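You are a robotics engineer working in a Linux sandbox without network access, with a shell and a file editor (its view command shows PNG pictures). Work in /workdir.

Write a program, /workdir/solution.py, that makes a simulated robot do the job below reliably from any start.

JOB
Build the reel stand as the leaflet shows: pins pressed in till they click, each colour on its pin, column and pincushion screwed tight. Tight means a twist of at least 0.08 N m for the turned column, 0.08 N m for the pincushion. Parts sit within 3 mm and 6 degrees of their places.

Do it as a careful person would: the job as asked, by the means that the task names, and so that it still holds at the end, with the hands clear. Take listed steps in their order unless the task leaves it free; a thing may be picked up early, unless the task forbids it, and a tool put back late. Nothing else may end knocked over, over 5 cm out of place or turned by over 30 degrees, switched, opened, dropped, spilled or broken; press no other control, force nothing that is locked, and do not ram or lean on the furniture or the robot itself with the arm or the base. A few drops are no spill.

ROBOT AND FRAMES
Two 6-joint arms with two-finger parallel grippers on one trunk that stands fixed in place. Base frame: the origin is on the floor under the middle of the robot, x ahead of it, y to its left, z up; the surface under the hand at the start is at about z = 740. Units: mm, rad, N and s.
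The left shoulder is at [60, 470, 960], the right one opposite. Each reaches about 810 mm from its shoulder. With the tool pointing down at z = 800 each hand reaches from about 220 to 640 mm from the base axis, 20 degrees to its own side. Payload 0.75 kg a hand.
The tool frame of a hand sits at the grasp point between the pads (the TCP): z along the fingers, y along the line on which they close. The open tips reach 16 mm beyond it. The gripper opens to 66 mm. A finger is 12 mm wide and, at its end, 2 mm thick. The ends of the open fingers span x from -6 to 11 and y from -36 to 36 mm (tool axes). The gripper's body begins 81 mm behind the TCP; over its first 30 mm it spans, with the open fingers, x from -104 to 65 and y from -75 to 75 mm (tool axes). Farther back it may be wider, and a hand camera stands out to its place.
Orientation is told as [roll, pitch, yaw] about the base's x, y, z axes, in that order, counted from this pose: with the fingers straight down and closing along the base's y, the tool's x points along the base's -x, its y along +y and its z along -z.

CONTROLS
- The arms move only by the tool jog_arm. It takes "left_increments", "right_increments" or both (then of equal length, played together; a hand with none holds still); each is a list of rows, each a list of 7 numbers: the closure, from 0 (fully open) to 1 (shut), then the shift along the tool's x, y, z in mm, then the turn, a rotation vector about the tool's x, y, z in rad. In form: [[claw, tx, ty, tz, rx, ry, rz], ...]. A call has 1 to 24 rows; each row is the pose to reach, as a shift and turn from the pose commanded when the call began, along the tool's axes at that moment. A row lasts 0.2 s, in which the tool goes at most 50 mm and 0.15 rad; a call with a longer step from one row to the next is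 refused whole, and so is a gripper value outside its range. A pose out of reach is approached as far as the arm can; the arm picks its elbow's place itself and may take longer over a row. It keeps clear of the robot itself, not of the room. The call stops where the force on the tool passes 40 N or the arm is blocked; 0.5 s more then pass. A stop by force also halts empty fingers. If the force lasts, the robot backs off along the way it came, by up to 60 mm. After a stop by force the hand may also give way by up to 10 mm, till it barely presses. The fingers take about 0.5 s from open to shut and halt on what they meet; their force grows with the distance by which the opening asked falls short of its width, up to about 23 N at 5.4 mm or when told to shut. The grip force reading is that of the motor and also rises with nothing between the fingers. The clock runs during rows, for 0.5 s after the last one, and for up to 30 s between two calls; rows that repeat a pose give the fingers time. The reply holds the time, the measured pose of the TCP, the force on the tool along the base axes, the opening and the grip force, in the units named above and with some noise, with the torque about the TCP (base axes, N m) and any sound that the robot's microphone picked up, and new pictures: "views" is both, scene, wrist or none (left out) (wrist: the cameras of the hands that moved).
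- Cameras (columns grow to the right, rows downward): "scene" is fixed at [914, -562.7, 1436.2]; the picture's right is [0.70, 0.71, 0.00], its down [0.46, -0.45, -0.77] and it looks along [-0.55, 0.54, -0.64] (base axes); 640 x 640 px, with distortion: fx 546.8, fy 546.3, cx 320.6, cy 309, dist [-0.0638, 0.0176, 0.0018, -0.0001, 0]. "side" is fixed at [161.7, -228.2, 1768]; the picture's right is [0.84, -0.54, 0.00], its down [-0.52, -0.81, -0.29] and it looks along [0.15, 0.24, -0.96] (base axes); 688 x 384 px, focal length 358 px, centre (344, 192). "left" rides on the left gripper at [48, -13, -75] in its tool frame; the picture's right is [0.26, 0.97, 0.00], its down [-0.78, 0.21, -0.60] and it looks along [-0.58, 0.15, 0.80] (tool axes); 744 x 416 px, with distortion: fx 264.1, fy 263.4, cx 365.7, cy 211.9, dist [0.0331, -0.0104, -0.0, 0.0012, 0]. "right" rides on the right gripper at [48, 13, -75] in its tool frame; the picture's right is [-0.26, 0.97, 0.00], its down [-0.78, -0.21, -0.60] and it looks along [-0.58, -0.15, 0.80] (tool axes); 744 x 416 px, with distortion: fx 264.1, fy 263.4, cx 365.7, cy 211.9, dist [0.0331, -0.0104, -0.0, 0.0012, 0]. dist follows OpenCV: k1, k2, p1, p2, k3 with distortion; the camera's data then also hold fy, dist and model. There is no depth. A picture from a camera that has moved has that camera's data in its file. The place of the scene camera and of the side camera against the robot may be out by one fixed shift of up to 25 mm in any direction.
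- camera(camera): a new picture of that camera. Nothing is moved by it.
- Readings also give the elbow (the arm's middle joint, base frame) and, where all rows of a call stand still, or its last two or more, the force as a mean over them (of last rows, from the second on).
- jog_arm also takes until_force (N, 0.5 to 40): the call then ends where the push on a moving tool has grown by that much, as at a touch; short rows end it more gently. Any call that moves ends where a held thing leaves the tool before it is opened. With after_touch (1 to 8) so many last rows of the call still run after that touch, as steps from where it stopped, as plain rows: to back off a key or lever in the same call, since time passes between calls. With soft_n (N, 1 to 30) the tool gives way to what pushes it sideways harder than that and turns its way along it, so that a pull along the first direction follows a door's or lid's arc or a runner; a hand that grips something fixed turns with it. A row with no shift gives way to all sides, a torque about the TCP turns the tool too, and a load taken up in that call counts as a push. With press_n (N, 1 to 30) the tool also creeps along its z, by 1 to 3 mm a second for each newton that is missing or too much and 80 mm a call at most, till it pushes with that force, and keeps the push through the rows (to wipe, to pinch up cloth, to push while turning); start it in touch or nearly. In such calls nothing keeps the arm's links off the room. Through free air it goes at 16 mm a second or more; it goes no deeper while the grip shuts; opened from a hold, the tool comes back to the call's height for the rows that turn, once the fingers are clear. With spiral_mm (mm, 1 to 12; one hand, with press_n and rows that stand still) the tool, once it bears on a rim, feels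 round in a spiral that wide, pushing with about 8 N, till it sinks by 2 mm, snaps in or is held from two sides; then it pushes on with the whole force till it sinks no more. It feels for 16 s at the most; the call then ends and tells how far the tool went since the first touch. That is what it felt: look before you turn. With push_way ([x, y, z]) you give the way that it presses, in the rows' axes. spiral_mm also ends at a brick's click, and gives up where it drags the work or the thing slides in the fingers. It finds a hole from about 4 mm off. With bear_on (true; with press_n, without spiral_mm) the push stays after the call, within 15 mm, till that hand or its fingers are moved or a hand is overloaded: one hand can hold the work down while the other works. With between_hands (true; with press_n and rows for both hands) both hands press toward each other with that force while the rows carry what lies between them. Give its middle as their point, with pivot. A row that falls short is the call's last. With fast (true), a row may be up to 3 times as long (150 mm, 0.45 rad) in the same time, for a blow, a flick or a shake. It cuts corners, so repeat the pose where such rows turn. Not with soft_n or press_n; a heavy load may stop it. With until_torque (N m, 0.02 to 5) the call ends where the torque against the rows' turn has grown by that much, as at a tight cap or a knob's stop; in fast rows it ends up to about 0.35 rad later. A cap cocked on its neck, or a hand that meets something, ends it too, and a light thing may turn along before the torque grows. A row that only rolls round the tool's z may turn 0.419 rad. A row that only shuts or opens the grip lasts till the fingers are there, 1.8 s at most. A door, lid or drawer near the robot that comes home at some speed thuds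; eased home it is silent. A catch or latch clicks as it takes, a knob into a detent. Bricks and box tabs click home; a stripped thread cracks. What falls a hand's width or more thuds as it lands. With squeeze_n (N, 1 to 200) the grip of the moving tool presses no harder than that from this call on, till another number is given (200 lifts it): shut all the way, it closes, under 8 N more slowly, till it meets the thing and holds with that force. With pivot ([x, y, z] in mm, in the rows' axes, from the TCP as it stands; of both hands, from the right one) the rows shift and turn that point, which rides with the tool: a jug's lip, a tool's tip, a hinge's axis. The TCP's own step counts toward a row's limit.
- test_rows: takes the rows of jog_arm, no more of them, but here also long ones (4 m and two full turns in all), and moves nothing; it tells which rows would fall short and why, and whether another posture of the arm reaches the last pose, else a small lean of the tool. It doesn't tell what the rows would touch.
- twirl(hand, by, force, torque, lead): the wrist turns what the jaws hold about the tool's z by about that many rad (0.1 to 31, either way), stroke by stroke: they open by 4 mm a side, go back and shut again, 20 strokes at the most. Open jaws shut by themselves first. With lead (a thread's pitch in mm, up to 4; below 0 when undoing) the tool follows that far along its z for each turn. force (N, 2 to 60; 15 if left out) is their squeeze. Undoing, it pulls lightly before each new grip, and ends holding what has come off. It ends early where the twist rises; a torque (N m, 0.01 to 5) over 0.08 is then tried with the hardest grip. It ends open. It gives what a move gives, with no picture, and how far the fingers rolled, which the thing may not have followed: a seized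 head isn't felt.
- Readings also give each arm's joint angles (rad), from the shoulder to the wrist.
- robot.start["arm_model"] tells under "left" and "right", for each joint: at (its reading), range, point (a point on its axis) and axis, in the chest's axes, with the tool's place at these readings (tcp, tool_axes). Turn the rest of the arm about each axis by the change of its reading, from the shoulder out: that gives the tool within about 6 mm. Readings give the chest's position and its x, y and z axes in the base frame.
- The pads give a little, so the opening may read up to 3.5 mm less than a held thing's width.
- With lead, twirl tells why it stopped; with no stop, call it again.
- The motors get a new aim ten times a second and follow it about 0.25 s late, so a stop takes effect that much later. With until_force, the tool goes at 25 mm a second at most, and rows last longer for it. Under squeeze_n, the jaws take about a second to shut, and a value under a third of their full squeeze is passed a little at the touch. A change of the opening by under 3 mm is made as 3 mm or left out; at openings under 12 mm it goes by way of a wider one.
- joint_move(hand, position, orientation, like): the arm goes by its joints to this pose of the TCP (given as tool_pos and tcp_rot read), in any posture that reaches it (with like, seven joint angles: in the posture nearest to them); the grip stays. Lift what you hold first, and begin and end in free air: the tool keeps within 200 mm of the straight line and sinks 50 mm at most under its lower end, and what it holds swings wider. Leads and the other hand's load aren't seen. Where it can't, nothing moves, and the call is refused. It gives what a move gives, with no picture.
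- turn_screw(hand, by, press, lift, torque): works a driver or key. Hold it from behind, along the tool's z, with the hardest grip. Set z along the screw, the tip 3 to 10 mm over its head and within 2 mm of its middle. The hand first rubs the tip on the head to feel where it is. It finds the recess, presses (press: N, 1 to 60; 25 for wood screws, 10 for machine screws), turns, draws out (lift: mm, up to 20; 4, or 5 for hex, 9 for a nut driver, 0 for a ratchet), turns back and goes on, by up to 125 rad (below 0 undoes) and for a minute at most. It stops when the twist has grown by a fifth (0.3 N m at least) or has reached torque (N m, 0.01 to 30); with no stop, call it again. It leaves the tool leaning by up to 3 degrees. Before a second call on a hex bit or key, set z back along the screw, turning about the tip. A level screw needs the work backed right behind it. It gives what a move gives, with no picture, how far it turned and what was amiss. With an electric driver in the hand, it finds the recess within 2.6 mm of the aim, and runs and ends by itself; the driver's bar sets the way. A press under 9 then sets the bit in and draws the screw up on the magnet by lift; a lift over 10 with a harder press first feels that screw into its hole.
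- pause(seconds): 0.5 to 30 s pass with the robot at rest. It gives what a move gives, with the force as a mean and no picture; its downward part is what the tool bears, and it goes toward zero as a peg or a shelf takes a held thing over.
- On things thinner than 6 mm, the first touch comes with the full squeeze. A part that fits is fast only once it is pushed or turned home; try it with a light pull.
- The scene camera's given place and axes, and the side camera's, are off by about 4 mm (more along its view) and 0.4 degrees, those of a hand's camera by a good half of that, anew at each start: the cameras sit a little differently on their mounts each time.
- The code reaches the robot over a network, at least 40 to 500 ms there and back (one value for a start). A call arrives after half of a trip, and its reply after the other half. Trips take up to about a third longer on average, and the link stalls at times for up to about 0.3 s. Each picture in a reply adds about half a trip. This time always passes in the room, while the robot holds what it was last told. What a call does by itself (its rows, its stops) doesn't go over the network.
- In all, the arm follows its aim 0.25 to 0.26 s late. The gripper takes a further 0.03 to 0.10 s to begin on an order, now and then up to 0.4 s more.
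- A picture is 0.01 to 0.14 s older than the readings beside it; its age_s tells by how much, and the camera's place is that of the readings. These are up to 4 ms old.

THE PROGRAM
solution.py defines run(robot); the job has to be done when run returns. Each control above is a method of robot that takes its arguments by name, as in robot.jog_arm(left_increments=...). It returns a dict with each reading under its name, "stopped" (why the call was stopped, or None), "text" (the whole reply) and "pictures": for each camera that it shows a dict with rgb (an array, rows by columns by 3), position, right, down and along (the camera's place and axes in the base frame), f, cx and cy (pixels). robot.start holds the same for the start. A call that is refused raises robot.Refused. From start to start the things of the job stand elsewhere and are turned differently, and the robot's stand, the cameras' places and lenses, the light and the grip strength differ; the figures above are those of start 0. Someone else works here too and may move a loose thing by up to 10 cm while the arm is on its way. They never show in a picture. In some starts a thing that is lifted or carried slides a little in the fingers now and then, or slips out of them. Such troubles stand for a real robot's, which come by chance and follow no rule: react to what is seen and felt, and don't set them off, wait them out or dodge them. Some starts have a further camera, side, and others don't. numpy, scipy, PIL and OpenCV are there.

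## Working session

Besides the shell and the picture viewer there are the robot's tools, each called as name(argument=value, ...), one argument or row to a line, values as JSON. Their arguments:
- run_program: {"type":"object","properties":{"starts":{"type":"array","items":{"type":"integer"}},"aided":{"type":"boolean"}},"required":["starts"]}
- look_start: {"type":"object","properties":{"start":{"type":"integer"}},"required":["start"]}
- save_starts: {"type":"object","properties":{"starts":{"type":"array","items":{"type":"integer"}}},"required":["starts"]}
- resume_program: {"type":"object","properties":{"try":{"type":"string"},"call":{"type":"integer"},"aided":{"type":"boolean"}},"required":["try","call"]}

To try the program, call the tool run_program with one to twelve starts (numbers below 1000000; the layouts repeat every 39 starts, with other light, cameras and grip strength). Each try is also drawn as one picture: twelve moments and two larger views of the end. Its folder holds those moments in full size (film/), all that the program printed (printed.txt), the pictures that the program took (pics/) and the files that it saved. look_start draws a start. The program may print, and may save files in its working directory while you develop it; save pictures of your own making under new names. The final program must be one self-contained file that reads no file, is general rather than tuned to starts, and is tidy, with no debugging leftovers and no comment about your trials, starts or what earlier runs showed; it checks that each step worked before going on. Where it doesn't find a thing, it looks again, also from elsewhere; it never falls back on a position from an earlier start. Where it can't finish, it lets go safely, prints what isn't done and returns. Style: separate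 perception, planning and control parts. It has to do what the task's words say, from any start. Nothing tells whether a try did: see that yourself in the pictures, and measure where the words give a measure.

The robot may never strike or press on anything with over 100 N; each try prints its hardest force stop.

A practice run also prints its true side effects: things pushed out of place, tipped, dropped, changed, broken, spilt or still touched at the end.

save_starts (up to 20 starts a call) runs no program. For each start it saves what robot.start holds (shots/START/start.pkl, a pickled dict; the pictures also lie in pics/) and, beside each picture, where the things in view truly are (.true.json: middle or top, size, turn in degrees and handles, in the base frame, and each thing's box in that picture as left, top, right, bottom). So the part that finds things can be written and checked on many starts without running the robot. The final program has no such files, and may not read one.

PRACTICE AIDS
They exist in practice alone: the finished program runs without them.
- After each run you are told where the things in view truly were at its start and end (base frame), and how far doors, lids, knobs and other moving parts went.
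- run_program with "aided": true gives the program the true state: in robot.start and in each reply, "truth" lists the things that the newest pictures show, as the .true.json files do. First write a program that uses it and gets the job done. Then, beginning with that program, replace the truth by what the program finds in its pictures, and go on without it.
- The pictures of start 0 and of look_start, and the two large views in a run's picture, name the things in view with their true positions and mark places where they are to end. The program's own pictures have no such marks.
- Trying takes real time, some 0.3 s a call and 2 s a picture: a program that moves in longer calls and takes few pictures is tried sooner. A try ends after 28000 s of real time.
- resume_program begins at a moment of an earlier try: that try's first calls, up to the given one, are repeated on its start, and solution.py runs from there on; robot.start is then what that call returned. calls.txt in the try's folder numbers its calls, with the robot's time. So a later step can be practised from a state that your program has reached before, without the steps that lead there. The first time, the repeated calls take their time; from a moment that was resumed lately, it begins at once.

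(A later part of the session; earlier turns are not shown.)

```bash
cd /workdir; grep -n "RESULT\|!!!" runs/027_start284/dev.log | head -80; echo; cat dev/y1.py
```

```text
18:RESULT 0 0 down [ 0.5 -0.9 -1.7] [ 1.4 -1.2 -0.2] [ 0.4 -0.3  0.1] 0.0 push [ 0.9 -0.7 -0.5]0.0 [ 0.6 -0.5 -0.2]0.0
28:RESULT 0 1 down [-0.9  1.8 -3.2] [-0.5  1.6 -0.1] [-0.9  1.8  0. ] 0.0 push [-0.1  1.3 -0.1]0.0 [-0.3  1.6  0.1]0.0
38:RESULT 0 -1 down [ 0.8 -0.5 -1.5] [ 0.9 -0.8 -0.3] [ 0.6 -0.6 -0.2] 0.0 push [ 0.8 -0.7 -0.1]0.0 [ 1.3 -1.  -0.1]0.0
44:#171 jog_arm !!! None pop
51:RESULT 0 2 down [-1.1  3.7 -3.9] [-0.3  2.7 -0. ] [1.  2.6 3.2] [1.5 3.3 5. ] [2.5 3.3 9.6] 0.0 push
60:#180 jog_arm !!! None snap
62:RESULT 0 -2 down [-0.2 -2.2 -4.3] [ 0.2 -2.  -0.1] [-1.8 -1.1  0.2] 0.0 push [-2.1 -0.1  0.2]0.0 [-1.5 -0.4  0.3]0.0
68:#185 jog_arm !!! None pop
73:RESULT 0 3 down [ 0.6  2.8 -1.5] [-1.4  3.5 -0.8] [-0.   3.1  4. ] [0.2 3.  6.8] 0.0 push
83:RESULT 0 -3 down [-1.1 -2.9 -3.5] [-1.9 -2.9  0. ] [-0.1 -3.6  4.9] [ 0.4 -4.   6.8] 0.0 push
96:#202 jog_arm !!! None snap
98:RESULT 4 0 down [-0.5  1.1 -4.8] [0.1 0.7 0.1] [-0.8  1.4  0.4] 3.9 push [0.2 0.7 0.5]3.9 [0.1 1.2 0.7]3.9
108:RESULT 4 1 down [ 0.6  1.9 -1.8] [ 0.3  2.1 -0. ] [-0.1  2.3  0.1] 4.1 push [0.6 1.6 0.1]3.9 [0.4 1.9 0.3]4.1
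118:RESULT 4 -1 down [-2.2 -1.1 -3.8] [-1.  -1.9  0.1] [-1.4 -1.5  0.2] 3.7 push [-1.  -2.   0.2]3.9 [-0.8 -2.1  0.4]3.9
124:#221 jog_arm !!! None pop
126:RESULT 4 2 down [1.8 0.4 1.1] [1.  0.7 1.1] 4.1 push [ 3.4 -1.1  6.6]5.3
136:RESULT 4 -2 down [-1.1 -2.2 -5.4] [-1.8 -2.3 -2.4] [-2.1 -2.2 -1.9] 5.3 push [-0.9 -2.7  0.5]5.3 [ 5.1 -3.1  8.3]5.3
146:RESULT 4 3 down [ 1.3  3.  -1.9] [0.3 3.7 0.2] [-0.2  3.6  3.3] [0.1 3.9 6.9] 5.3 push
156:RESULT 4 -3 down [-0.4 -2.5 -1.4] [-0.2 -2.9  1.3] [-0.1 -2.6  3.8] [ 1.  -3.3  7.4] 5.3 push
170:RESULT 3 0 down [-1.6  1.9 -4.9] [-0.9  1.6 -0.9] [-0.9  1.7  2.6] [0.6 0.9 6.1] 2.5 push
181:RESULT 3 1.5 down [-1.4  2.5 -4.6] [-1.   2.3 -0.1] [0.3 1.8 3.5] [-0.5  2.3  4.4] 2.5 push [ 2.5  0.3 11.5]2.5
188:RESULT 3 -1.5 down [ 0.8 -1.5  1. ] [ 1.2 -1.7  2. ] 2.5 push [ 4.5 -4.6  9.2]2.5
201:RESULT 5 0 down [ 0.3 -1.2 -1.1] [ 0.5 -1.5  0.9] [-1.1 -0.3  1.4] 4.8 push [ 2.9 -2.6  8.4]4.8
213:RESULT 5 1.5 down [-1.6  2.1 -5.2] [-1.3  2.  -1.5] [-0.3  1.6  3.4] [-0.9  2.3  4.7] [-0.9  2.4  7.7] 4.8 push
222:RESULT 5 -1.5 down [-1.  -0.7 -4.3] [ 1.  -1.4  2.5] [-0.  -0.8  3.4] 4.8 push [ 6.  -4.4 13.3]4.8

def experiment(robot):
    b = restore('/workdir/runs/026_start284/state/0141.pkl'); sc = b.scene
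    arm = b.arms[1]; arm.wanted = arm.q; arm.retreat(20 * UP)
    pin = next(p for p, pl in b.places.items() if pl is b.sockets['blue'])
    hold = plan_press(carry(pin.T, UP * pin.height), [arm], b.obstacles(pin))
    def over(h, dy=0): return pose(hold.tool[:3, :3], carry(pin.T, UP * pin.height) + UP * h) @ shift(*-FINGERTIPS) @ shift(y=dy)
    def gap(): return (hold.tool[:3, :3].T @ (carry(arm.tool, FINGERTIPS) - carry(pin.T, UP * pin.height))).round(1)
    b.travel_to(arm, over(18), 0.); b.sight(arm, pin)
    for opening, dys in ((0, (0, 1, -1, 2, -2, 3, -3)), (4, (0, 1, -1, 2, -2, 3, -3)), (3, (0, 1.5, -1.5)), (5, (0, 1.5, -1.5))):
        arm.glide(over(15)); arm.hold(12.); arm.hold(float(opening), look=True); b.sight(arm, pin)
        for dy in dys:
            arm.approach(over(3, dy), 10 * UP); g = [gap()]
            while True:
                borne = arm.lower(3, expected=gap()[2] > -1.5); g.append(gap())
                if borne or gap()[2] > 6: break
            o = arm.opening; arm.wanted = arm.q; p = []
            if gap()[2] < 6:
                for f in (10, 16):
                    arm.push(-UP * f); p.append((gap(), arm.opening))
                    if gap()[2] > 6: break
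            say('RESULT', opening, dy, 'down', *g, o, 'push', *[f'{a}{c}' for a, c in p])
            arm.push(np.zeros(3)); arm.glide(over(12))
```

```bash
cd /workdir; wc -l src/*; cat src/f_job.py
```

```text
    89 src/a_basics.py
   334 src/b_models.py
   762 src/c_perception.py
   292 src/d_planning.py
   183 src/e_control.py
   616 src/f_job.py
  2276 total
# ====================================================================================== THE JOB

THREAD_PITCH, THREAD_LENGTH = 1., 4.
TRIES_AT_A_HOLE, TRIES_AT_A_STEP = 8, 8
TIGHT = .17                     # N m: the twist that is asked for, on top of the joints' own friction
SCREW_GRIP = 700.               # N mm: squeeze times width, so that the pads slip before a thread strips
ANY_SQUEEZE = 200.


class Handler:
    """Finds, picks up and puts down the parts.

    places tells where those sit that are not simply loose, and done holds the names of the finished steps.
    """

    def __init__(self, robot):
        self.robot, self.scene = robot, Scene()
        self.places, self.brought, self.done = {}, set(), set()
        self.arms, self.busy, self.fixed_camera, self.pictures, self.eyes = [], None, None, [], []
        self.lay_out()

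    def lay_out(self):
        """The pins' holders, and the places that the leaflet gives the pins and the other parts."""
        scene, base, tier = self.scene, self.scene.base, self.scene.tier
        self.holders = [Place(scene.board, shift(*at), HOLDER_TOP, 1.1) for at in HOLDERS]
        self.sockets = {colour: Place(base, shift(*socket_at(corner), PIN_SEAT), BOSS_TOP - PIN_SEAT, 1.,
                                      name=f'pin for the {colour} reel') for colour, corner in LARGE_REELS.items()}
        rod, pin_top = scene.column.height - SHOULDER_OF_COLUMN, PIN_SEAT + scene.pins[0].height
        self.goals = {
            scene.column: Place(base, shift(z=COLUMN_SEAT), STUD_TOP - COLUMN_SEAT, 1.2, screwed=True),
            tier: Place(base, shift(z=TIER_SEAT), rod, 1.5),
            scene.thimble: Place(tier, shift(*peg_at(THIMBLE_CORNER), TIER_TOP + 1), WOODEN_PEG_TOP - TIER_TOP, 2.),
            scene.cushion: Place(base, shift(z=TIER_SEAT + HUB_TOP), rod - HUB_TOP, 1.5, screwed=True)}
        for colour, corner in LARGE_REELS.items():
            seat = shift(*socket_at(corner), BOSS_TOP)
            self.goals[scene.reels[colour]] = Place(base, seat, pin_top - BOSS_TOP, 2., slides=True)
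        for colour, corner in SMALL_REELS.items():
            seat = shift(*peg_at(corner), TIER_TOP)
            self.goals[scene.reels[colour]] = Place(tier, seat, BRASS_PEG_TOP - TIER_TOP, 2., slides=True)

    # ----- keeping track

    def empty_holes(self):
        return [place for place in [*self.holders, *self.sockets.values()] if place not in self.places.values()]

    def note_in(self, part, place):
        self.places[part] = place
        if place.holder is not self.scene.board:
            self.scene.holders[part] = place.holder

    def note_out(self, part):
        self.scene.holders.pop(part, None)
        self.done.discard(part.name)
        if part in self.places:
            self.done.discard(self.places.pop(part).name)

    def lose(self, part):
        part.hint, part.T = part.T, None
        self.note_out(part)

    def hear(self, sound, where):
        """A socket takes its pin with a snap and lets go of it with a pop."""
        socket = min(self.sockets.values(), key=lambda socket: norm(socket.T[:3, 3] - where))
        if sound == 'pop':
            self.done.discard(socket.name)
        else:
            self.done.add(socket.name)

    # ----- moving about

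    def obstacles(self, *but):
        missing = [part for part in self.scene.parts if part.T is None and part.hint is not None]
        return np.vstack([surface(self.scene.known(*but))] + [carry(part.hint, part.skin) for part in missing])

    def travel(self, arm, q, opening=None, look=True):
        """Takes the arm to a posture, once the other one is out of the way."""
        if self.busy is not arm:
            self.park()
        self.busy = arm
        if not np.isfinite(q).all():
            raise Trouble(f'the {arm.name} arm cannot reach there')
        load = arm.load and envelope(arm.load, arm.in_hand)
        corners = plan_path(arm, q, max(arm.opening, opening or 0), self.obstacles(arm.load), load)
        if opening is not None:
            arm.claw = 1 - opening / FULL_OPENING
        arm.travel(corners, look)

    def travel_to(self, arm, tool, opening=None):
        self.travel(arm, arm.calibration.joints(tool), opening)

    def park(self):
        if self.busy:
            self.travel(self.busy, self.busy.parked, look=False)
        self.busy = None

    # ----- finding the parts

    def overview(self):
        return Picture(self.robot.camera(camera='scene')['pictures']['scene'])

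    def find_stand(self):
        """Finds the mat with the stand's base, measures the hand cameras' mounts and parks the arms."""
        picture = self.overview()
        board, quality = find_board(picture, self.scene.known())
        if quality < .25:
            raise Trouble('the mat is not to be made out')
        self.fixed_camera = picture.T
        self.arms = self.arms or [Arm(self.robot, name, board, self.hear) for name in ('left', 'right')]
        for arm in self.arms:
            picture = Picture(self.robot.start['pictures'][arm.name])
            arm.calibration.mount, _ = measure_mount(picture, arm.calibration.mount, arm.opening)
            arm.set_posture(arm.parked)

    def view(self, target, distance, arms=None, avoid=()):
        """Takes a picture of the target with the hand that does it most easily."""
        plans = [(*plan_view(arm, np.array(target, float), distance, self.obstacles(), avoid), arm)
                 for arm in arms or self.arms]
        cost, q, arm = min(plans, key=lambda plan: plan[0] + .7 * (plan[2] is not self.busy))
        if np.isfinite(cost):
            self.travel(arm, q, FULL_OPENING)
            self.pictures.append(self.scene.see(arm)[0])

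    def survey(self):
        """Looks all over the mat with the fixed camera and with both hands, from new places each time."""
        self.park()
        self.pictures = [self.overview()]
        self.pictures[0].T = self.fixed_camera
        self.pictures[0].balance(self.scene.known())
        for arm in self.arms:
            for x, y, distance in ((-40, 60, 290), (-130, 130, 250), (-130, 310, 250), (20, 260, 270)):
                self.view((x, -arm.side * y, 0), distance, [arm], self.eyes)
        self.eyes = [picture.eye for picture in self.pictures]

    def find(self, part):
        """Searches the pictures at hand for a missing part: in the places made for it, then all over."""
        others, options = self.scene.known(part), []
        seats = self.empty_holes() if part.slim else [self.goals[part]] if part in self.brought else []
        for seat in seats:
            part.T = seat.T
            options.append((agreement(part, self.pictures, others), seat))
        share, seat = max(options, key=lambda option: option[0], default=(0, None))
        if share > .3:
            part.T = seat.T
            self.note_in(part, seat)
        else:
            share, T = search(part, self.pictures, others)
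            part.T, part.hint = T if share > .29 else None, T if share > .12 else part.hint

    def look_round(self, part):
        """Looks for a missing part from several sides of where it is suspected."""
        spot, self.pictures = carry(part.hint, UP * part.height / 2) * (1, 1, .5), []
        for distance in (270, 220, 300):
            if part.T is None:
                self.view(spot, distance, avoid=[picture.eye for picture in self.pictures])
                if len(self.pictures) > 1:
                    self.find(part)

    def locate(self, part):
        """Makes sure that it is known where the part is."""
        if part.T is None and part.hint is not None:
            self.look_round(part)
        if part.T is None:
            self.survey()
            self.find(part)
        if part.T is None:
            raise Trouble(f'the {part.name} is nowhere to be seen')

    def find_parts(self):
        """Finds the leaflet's easel and as many parts as can be seen; the others are looked for in their turn."""
        self.survey()
        self.scene.easel.T = find_easel(self.pictures)
        for part in self.scene.parts:
            if part.T is None:
                self.find(part)
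        for part in self.scene.parts:
            if part.T is None and part.hint is not None:
                self.look_round(part)

    def sight(self, arm, part, cov=None):
        """Measures a part in the hand's newest picture, which it gives. The part is lost if it is not
        where it should be. A pin in a hole can only stand upright there."""
        if part.slim and part in self.places:
            picture, edges_agree = self.scene.see(arm)[0], False
            part.T = self.places[part].T
        else:
            picture, result = self.scene.see(arm, {part: part.cov + spread(.3, .005) if cov is None else cov})
            edges_agree = result.counts[part] < 8 or result.qualities[part] > .25
        share = None if edges_agree else support(picture, part, self.scene.known(part))
        if share is not None and share < .2:
            self.lose(part)
            raise Trouble(f'the {part.name} is not where it was')
        return picture

    # ----- picking up

    def reach_for(self, part, hop):
        """Brings the hand up to the part and measures it; tells whether it lies as was planned for."""
        self.travel_to(hop.arm, hop.pick @ shift(z=-BACK_OFF), opening_for(part))
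        if part in self.places:
            self.sight(hop.arm, part, spread(.3, (.02, .02, .01)))
            return True
        picture, others, expected = self.scene.see(hop.arm)[0], self.scene.known(part), part.T
        spot = part.middle * (1, 1, 0)
        witnesses = clearest(self.pictures, part, spot, others) if part.shiny else []
        share, part.T, cov = settle(part, picture, others, spot, witnesses)
        if share < .27:
            part.T = expected
            self.lose(part)
            raise Trouble(f'the {part.name} is not where it was')
        self.sight(hop.arm, part, cov)
        change = twist_between(hop.seen_at, nearest_equal(part, part.T, hop.seen_at))
        return norm(change[:3]) < 12 and norm(change[3:]) < .25

    @staticmethod
    def close_in(arm, tool_for, measure, tolerance=(1.5, 1., 1.5)):
        """Brings the open fingers round a part. tool_for() gives the pose for that as now believed, and
        measure() takes in a new picture."""
        for _ in range(4):
            tool = tool_for()
            if (np.abs(carry(inv(arm.tool) @ tool, PAD) - PAD) < tolerance).all():
                break
            arm.approach(tool, -14 * tool[:3, 2], look=True)
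            measure()

    @staticmethod
    def grips(arm, part):
        return max(part.grip_width - 7, 2.5) < arm.opening < part.grip_width + 3

    def measure_grip(self, arm, part, reference):
        """The pose in the hand of a part that the fingers have just centred between them."""
        if part.slim:
            self.scene.see(arm)
        held = inv(arm.tool) @ nearest_equal(part, part.T, reference)
        middle = carry(held, UP * part.grip_height) * (1, 0, 1)
        held = pose(aligned(held, unit(held[:3, 2] * (1, 0, 1)))[:3, :3], middle) @ shift(z=-part.grip_height)
        if part.slim:
            return held
        part.T, across = arm.tool @ held, unit(arm.tool[:3, 1] * (1, 1, 0))
        play = spread((.6, .4, .15), (.01, .008, .01), np.c_[np.cross(across, UP), across, UP])
        return inv(self.scene.see(arm, {part: play})[0].fingers.T) @ part.T

    def pick(self, part, hop):
        arm, grip, place = hop.arm, inv(hop.seen_at) @ hop.pick, self.places.get(part)
        self.close_in(arm, lambda: off_the_floor(nearest_equal(part, part.T, hop.seen_at) @ grip, opening_for(part)),
                      partial(self.sight, arm, part))
        arm.hold(0., look=True, squeeze_n=ANY_SQUEEZE)
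        if not self.grips(arm, part):
            self.lose(part)
            raise Trouble(f'the fingers missed the {part.name}')
        self.note_out(part)
        arm.in_hand = self.measure_grip(arm, part, hop.seen_at)
        arm.load, arm.wanted = part, arm.q
        arm.glide(shift(z=place.entry + 3 if place else 6) @ arm.tool, pace=4)
        arm.glide(shift(z=36) @ arm.wanted_tool, look=True)
        self.see_load(arm)

    # ----- putting down

    def see_load(self, arm, swayed=False):
        """Takes in the hand's newest picture, and how the load now sits in the fingers."""
        if not self.grips(arm, arm.load):
            raise Trouble(f'the {arm.load.name} slipped out')
        picture, _ = self.scene.see(arm)
        track_load(picture, self.scene.known(), arm.load, swayed)
        arm.in_hand = inv(picture.fingers.T) @ arm.load.T

    @staticmethod
    def miss(arm, place):
        """How far the load's underside is from its seat."""
        return (arm.tool @ arm.in_hand)[:3, 3] - place.T[:3, 3]

    @staticmethod
    def tool_over(arm, place, offset):
        """The tool pose, nearest to the present one, that has the load at this offset from its entry."""
        T = shift(*offset + UP * place.entry) @ place.T
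        return nearest_equal(arm.load, T, arm.tool @ arm.in_hand) @ inv(arm.in_hand)

    def plan_put(self, arm, place):
        return Station(arm.load, place, [arm], self.obstacles(arm.load), .3, arm.in_hand).check().best()

    def line_up(self, arm, place, offset):
        """Brings the load to just over its place, aside by the offset."""
        for k in range(5):
            arm.approach(self.tool_over(arm, place, offset + 3 * UP), 13 * UP, look=k == 0)
            if k == 0:
                self.see_load(arm)
            if norm((self.miss(arm, place) - offset)[:2]) < .55 * place.capture ** .7 * max(1, k - 1):
                break

    def sink(self, arm, place):
        """Lowers the load till something bears it, or till it can slide down the rest of the way; gives
        how far from its seat it then is."""
        while True:
            before = self.miss(arm, place)
            free_run = 4 < before[2] < place.entry - 4.5 and not place.screwed and arm.lag < 2
            step = np.clip(before[2] - 2.5, 3, 9) if free_run else 3
            if place.slides:
                step = np.clip(before[2] - place.entry + place.depth, 1.5, 3)
            borne = arm.lower(step, expected=before[2] < 1.5)
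            height = self.miss(arm, place)[2]
            if borne or height < (place.entry - 2.5 if place.slides else -8):
                return np.r_[before[:2], height]

    def put(self, arm, place):
        """Brings the load to its place and feels it into it; gives how it is then held."""
        hold, groping, drift = self.plan_put(arm, place), Groping(place.capture), np.zeros(3)
        if not np.isfinite(hold.cost):
            raise Trouble(f'the {arm.load.name} cannot be put there as it is held')
        self.travel_to(arm, shift(z=place.depth + HEADROOM) @ hold.tool)
        self.see_load(arm)
        if place is self.goals.get(arm.load):
            self.brought.add(arm.load)
        inside = place.entry - 2.5 if place.slides else THREAD_LENGTH + 3 if place.screwed else 4.5
        for _ in range(TRIES_AT_A_HOLE):
            offset = groping.next
            self.line_up(arm, place, offset - drift)
            miss = self.sink(arm, place)
            if miss[2] < inside:
                return hold
            groping.failed_at(miss)
            drift = drift + .5 * np.clip(miss - offset, -2, 2) * (1, 1, 0)
            arm.glide(self.tool_over(arm, place, HEADROOM * UP), look=True, pace=6)
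            self.see_load(arm, swayed=True)
        raise Trouble(f'the {arm.load.name} does not go in')

    def hand_over(self, arm, place):
        """Notes that the load now belongs to its place, whatever the fingers do."""
        part, arm.load = arm.load, None
        part.T = arm.tool @ arm.in_hand
        if place.entry:
            part.T = nearest_equal(part, place.T, part.T)
            self.note_in(part, place)

    @staticmethod
    def withdraw(arm, part):
        """Lets go of the part and backs away from it."""
        arm.relax(opening_for(part))
        arm.glide(arm.wanted_tool @ shift(z=-BACK_OFF), look=True)

    def relays(self, part):
        """The places where a part can wait for another grip."""
        return free_spots(part, self.scene.board, self.obstacles(part)) + (self.empty_holes() if part.slim else [])

    def plan(self, part, goal):
        start = self.places.get(part, Place(self.scene.board, part.T))
        relays = [place for place in self.relays(part) if place is not goal]
        planner = partial(plan_hop, part, start, goal, relays, self.arms, self.obstacles(part))
        hop = planner(leeway=0.)
        return hop if np.isfinite(hop.cost) else planner(leeway=.2)

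    def bring(self, part, goal):
        """Takes the part to the goal, by as many hops as it needs, and leaves the fingers shut on it."""
        for _ in range(7):
            hop = self.plan(part, goal)
            if not np.isfinite(hop.cost):
                self.lose(part)
                raise Trouble(f'no grip brings the {part.name} to its place')
            if self.reach_for(part, hop):
                self.pick(part, hop)
                hold = self.put(hop.arm, hop.place)
                self.hand_over(hop.arm, hop.place)
                if hop.place is goal:
                    return hold
                self.withdraw(hop.arm, part)
        raise Trouble(f'the {part.name} does not get to its place')

    def recover(self):
        """After trouble: gets the hand free and empty."""
        arm = self.busy
        part = arm.load
        if part and not self.grips(arm, part):
            part.T, arm.load = arm.tool @ arm.in_hand, None
            self.lose(part)
        if not arm.load:
            arm.relax(min(arm.opening + 2 * FINGER_GAP, FULL_OPENING) if arm.claw == 1 else None)
            arm.retreat(-BACK_OFF * arm.tool[:3, 2])
            return
        arm.retreat(50 * UP)
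        for place in sorted(self.relays(part), key=lambda place: norm(place.T[:3, 3] - arm.tool[:3, 3])):
            if np.isfinite(self.plan_put(arm, place).cost):
                self.put(arm, place)
                self.hand_over(arm, place)
                self.withdraw(arm, part)
                return
        self.set_down()

    def set_down(self):
        """The last resort: lowers the load where it is till something bears it, and lets go."""
        arm = self.busy
        while not arm.lower(6):
            pass
        part, arm.load = arm.load, None
        part.T = arm.tool @ arm.in_hand
        self.lose(part)
        self.withdraw(arm, part)


class Builder(Handler):
    """Does the leaflet's steps and checks each of them."""
    tier_tolerance = .03

    def set_in(self, part, goal):
        """Puts a part in its place, lets go and looks whether it sits there."""
        self.locate(part)
        if self.places.get(part) is goal:
            return
        arm = self.bring(part, goal).arm
        if goal.slides:
            arm.hold(opening_for(part))
        self.withdraw(arm, part)
        picture, _ = self.scene.see(arm)
        if not part.slim and is_perched(picture, self.scene.known(), part, goal.entry):
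            self.note_out(part)
            self.places[part] = Place(goal.holder, inv(goal.holder.T) @ part.T, goal.entry)
            raise Trouble(f'the {part.name} has not gone down')
        self.sight(arm, part, spread((.2, .2, .5), (.005, .005, .02)))

    def press_home(self, pin, socket, *under):
        """Presses the pin down with the shut fingertips till it clicks, past what is under its top."""
        hold = plan_press(carry(pin.T, UP * pin.height), self.arms, self.obstacles(pin, *under))
        arm = hold.arm

        def over(height):
            return pose(hold.tool[:3, :3], carry(pin.T, UP * pin.height) + UP * height) @ shift(*-FINGERTIPS)

        def gap():
            return (arm.tool - over(0))[:3, 3]

        def measure():
            picture = self.scene.see(arm)[0] if under else self.sight(arm, pin)
            if not under and any(other.troubled for other in self.arms):
                find_lean(picture, self.scene.known() + [picture.fingers], pin)

        self.travel_to(arm, over(18), 0.)
        measure()
        for _ in range(6):
            arm.approach(over(3), 13 * UP)
            if norm(gap()[:2]) < 1:
                while not arm.lower(3, expected=gap()[2] < 1.5) and gap()[2] > -5:
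                    pass
                if abs(gap() @ arm.tool[:3, 1]) < 1.5 and gap()[2] > -5:
                    break
        arm.wanted = arm.q
        for force in range(10, 39, 4):
            if socket.name in self.done or gap()[2] < -5:
                break
            arm.push(-UP * force)
        bore_it = gap()[2] > -5
        arm.push(np.zeros(3))
        arm.glide(over(25), look=True)
        measure()
        if socket.name not in self.done and not (under and bore_it):
            raise Trouble('the pin did not click')

    def fit_pin(self, colour):
        """Sets a pin in the socket for this colour and presses it home, also anew under its reel."""
        socket, reel = self.sockets[colour], self.scene.reels[colour]
        for pin in self.scene.pins:
            self.locate(pin)
        if socket in self.empty_holes():
            spare = [pin for pin in self.scene.pins if self.places.get(pin) not in self.sockets.values()]
            self.set_in(min(spare, key=lambda pin: self.plan(pin, socket).cost), socket)
        if socket.name not in self.done:
            pin = next(pin for pin, place in self.places.items() if place is socket)
            self.press_home(pin, socket, *[reel] * (reel in self.places))

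    @staticmethod
    def stroke(arm, axis, arc):
        """Turns what the fingers hold clockwise, by arc or till it resists; gives how far that was."""
        start, arm.wanted, pieces = arm.tool, arm.q, int(arc / .8) + 1
        for piece in range(pieces):
            angles = (piece + eased(9)) * arc / pieces
            arm.follow(arm.around(axis, start, -angles, -1 - THREAD_PITCH * angles / (2 * np.pi)))
            if arm.twist > TIGHT:
                break
        return angles[-1]

    def take_hold(self, part, screwed=False):
        """Brings a hand up to a part on the stand's axis, to turn it there; gives the hold and the grip."""
        now = Place(self.scene.base, inv(self.scene.base.T) @ part.T, screwed=screwed)
        hold = Station(part, now, self.arms, self.obstacles(part)).check().best()
        if not np.isfinite(hold.cost):
            raise Trouble(f'no hand can turn the {part.name}')
        self.travel_to(hold.arm, hold.tool @ shift(z=-BACK_OFF), opening_for(part))
        return hold, inv(now.T) @ hold.tool

    def grip_to_turn(self, arm, part, tool_for, measure):
        self.close_in(arm, tool_for, measure, (2.5, 2, 3))
        arm.hold(0., look=part.keyed, squeeze_n=SCREW_GRIP / part.grip_width)
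        if not self.grips(arm, part):
            raise Trouble(f'the fingers missed the {part.name}')

    def screw_on(self, part, goal):
        """Sets a part on its thread and turns it, stroke by stroke, till it is down and tight."""
        self.locate(part)
        if self.places.get(part) is not goal:
            hold = self.bring(part, goal)
            self.stroke(hold.arm, goal.T[:3, 3], hold.arc)
            part.T = shift(z=THREAD_LENGTH) @ goal.T
            self.withdraw(hold.arm, part)

        def note_height(change=0.):
            part.T = shift(z=np.clip((part.T - goal.T)[2, 3] + change, 0, THREAD_LENGTH + 1)) @ goal.T

        def measure(play=.4):
            self.sight(arm, part, spread((.1, .1, play), .002))
            note_height()

        note_height()
        (_, arm, _, arc), grip = self.take_hold(part, screwed=True)
        measure(1.)
        turned = tight = 0
        while tight < 2 and turned < 2 * np.pi * (THREAD_LENGTH + 1.5) / THREAD_PITCH:
            self.grip_to_turn(arm, part, lambda: part.T @ grip, measure)
            angle = self.stroke(arm, goal.T[:3, 3], arc)
            turned, resists = turned + angle, arm.twist > TIGHT
            note_height(0 if resists else -THREAD_PITCH * angle / (2 * np.pi))
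            arm.relax(opening_for(part))
            angles = angle * (eased(int(angle / .11) + 4) - 1)
            arm.follow(arm.around(goal.T[:3, 3], part.T @ grip, angles, 0 * angles), look=True)
            measure()
            tight = tight + 1 if resists and (part.T - goal.T)[2, 3] < 2 else 0
        self.withdraw(arm, part)
        if tight < 2:
            raise Trouble(f'the {part.name} does not get tight')

    def square_tier(self):
        """Turns the tier on the column till its pegs stand as the leaflet shows, making up for what the
        last turn fell short by. The more tries that takes, the more of the allowed error is put up with."""
        scene, tier, shortfall = self.scene, self.scene.tier, 0.
        for _ in range(4):
            if abs(scene.tier_turn) < self.tier_tolerance:
                return
            self.tier_tolerance = min(self.tier_tolerance + .005, .07)
            (_, arm, _, _), grip = self.take_hold(tier)
            scene.see(arm)
            self.grip_to_turn(arm, tier, lambda: tier.T @ grip, partial(scene.see, arm))
            scene.see(arm)
            start, arm.wanted, angles = arm.tool, arm.q, eased(7) * np.clip(-scene.tier_turn - shortfall, -.5, .5)
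            arm.follow(arm.around(tier.T[:3, 3], start, angles, 0 * angles))
            scene.turn_tier(scene.tier_turn + twist_between(start, arm.tool)[5])
            self.withdraw(arm, tier)
            scene.see(arm)
            shortfall = shortfall + .8 * scene.tier_turn if abs(scene.tier_turn) < .15 else 0.
        if abs(scene.tier_turn) > self.tier_tolerance:
            raise Trouble('the upper tier does not stay at its turn')

    def inspect(self, parts):
        """Looks at the stand from several sides, to see that these parts still sit in their places."""
        self.pictures = []
        for _ in range(3):
            self.view(np.mean([part.middle for part in parts], axis=0), 240,
                      avoid=[picture.eye for picture in self.pictures])
        for part in parts:
            shares = [support(picture, part, self.scene.known(part)) for picture in self.pictures]
            if max((share for share in shares if share is not None), default=1) < .15:
                self.lose(part)
                raise Trouble(f'the {part.name} has left its place')

    def steps(self):
        """What there is to do, by name and in the leaflet's order; of like steps, the farthest come first."""
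        scene, goals = self.scene, self.goals
        large, small = (sorted(plan, key=lambda colour: (-plan[colour][0], plan[colour][1]))
                        for plan in (LARGE_REELS, SMALL_REELS))
        lower, upper = [scene.reels[colour] for colour in large], [scene.reels[c] for c in small] + [scene.thimble]

        def fitting(*parts):
            return {part.name: partial(self.screw_on if goals[part].screwed else self.set_in, part, goals[part])
                    for part in parts}

        return {'finding the stand': self.find_stand, 'finding the parts': self.find_parts,
                **{self.sockets[colour].name: partial(self.fit_pin, colour) for colour in large},
                **fitting(scene.column, *lower), 'check of the large reels': partial(self.inspect, lower),
                **fitting(scene.tier), 'turn of the bare tier': self.square_tier,
                **fitting(*upper), 'turn of the loaded tier': self.square_tier,
                **fitting(scene.cushion), 'check of the whole': partial(self.inspect, lower + upper)}

    def undone(self):
        return [name for name in self.steps() if name not in self.done]

    def attempt(self, name, step, troubled):
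        """Does a step, after trouble with the hand freed first; tells whether it worked."""
        try:
            if troubled and self.busy:
                self.recover()
            step()
        except (Trouble, ValueError) as trouble:
            print(f'{name}: {trouble}')
            if self.busy:
                self.busy.troubled.append(self.busy.q)
            return False
        self.done.add(name)
        for arm in self.arms:
            arm.troubled = []
        return True

    def build(self):
        """Always takes the first step that is not done, till none is left or one keeps failing. Then
        takes the hands away."""
        tries, worked = Counter(), True
        while self.undone() and tries[self.undone()[0]] < TRIES_AT_A_STEP:
            name = self.undone()[0]
            tries[name] += 1
            worked = self.attempt(name, self.steps()[name], not worked)
        for _ in range(3):
            worked = self.attempt('taking the hands away', self.park, not worked)
            if worked:
                return
        if self.busy.load:
            self.attempt('letting go', self.set_down, False)


def run(robot):
    builder = Builder(robot)
    builder.build()
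    print('Not done: ' + ', '.join(builder.undone()) if builder.undone() else 'The reel stand is built.')
```

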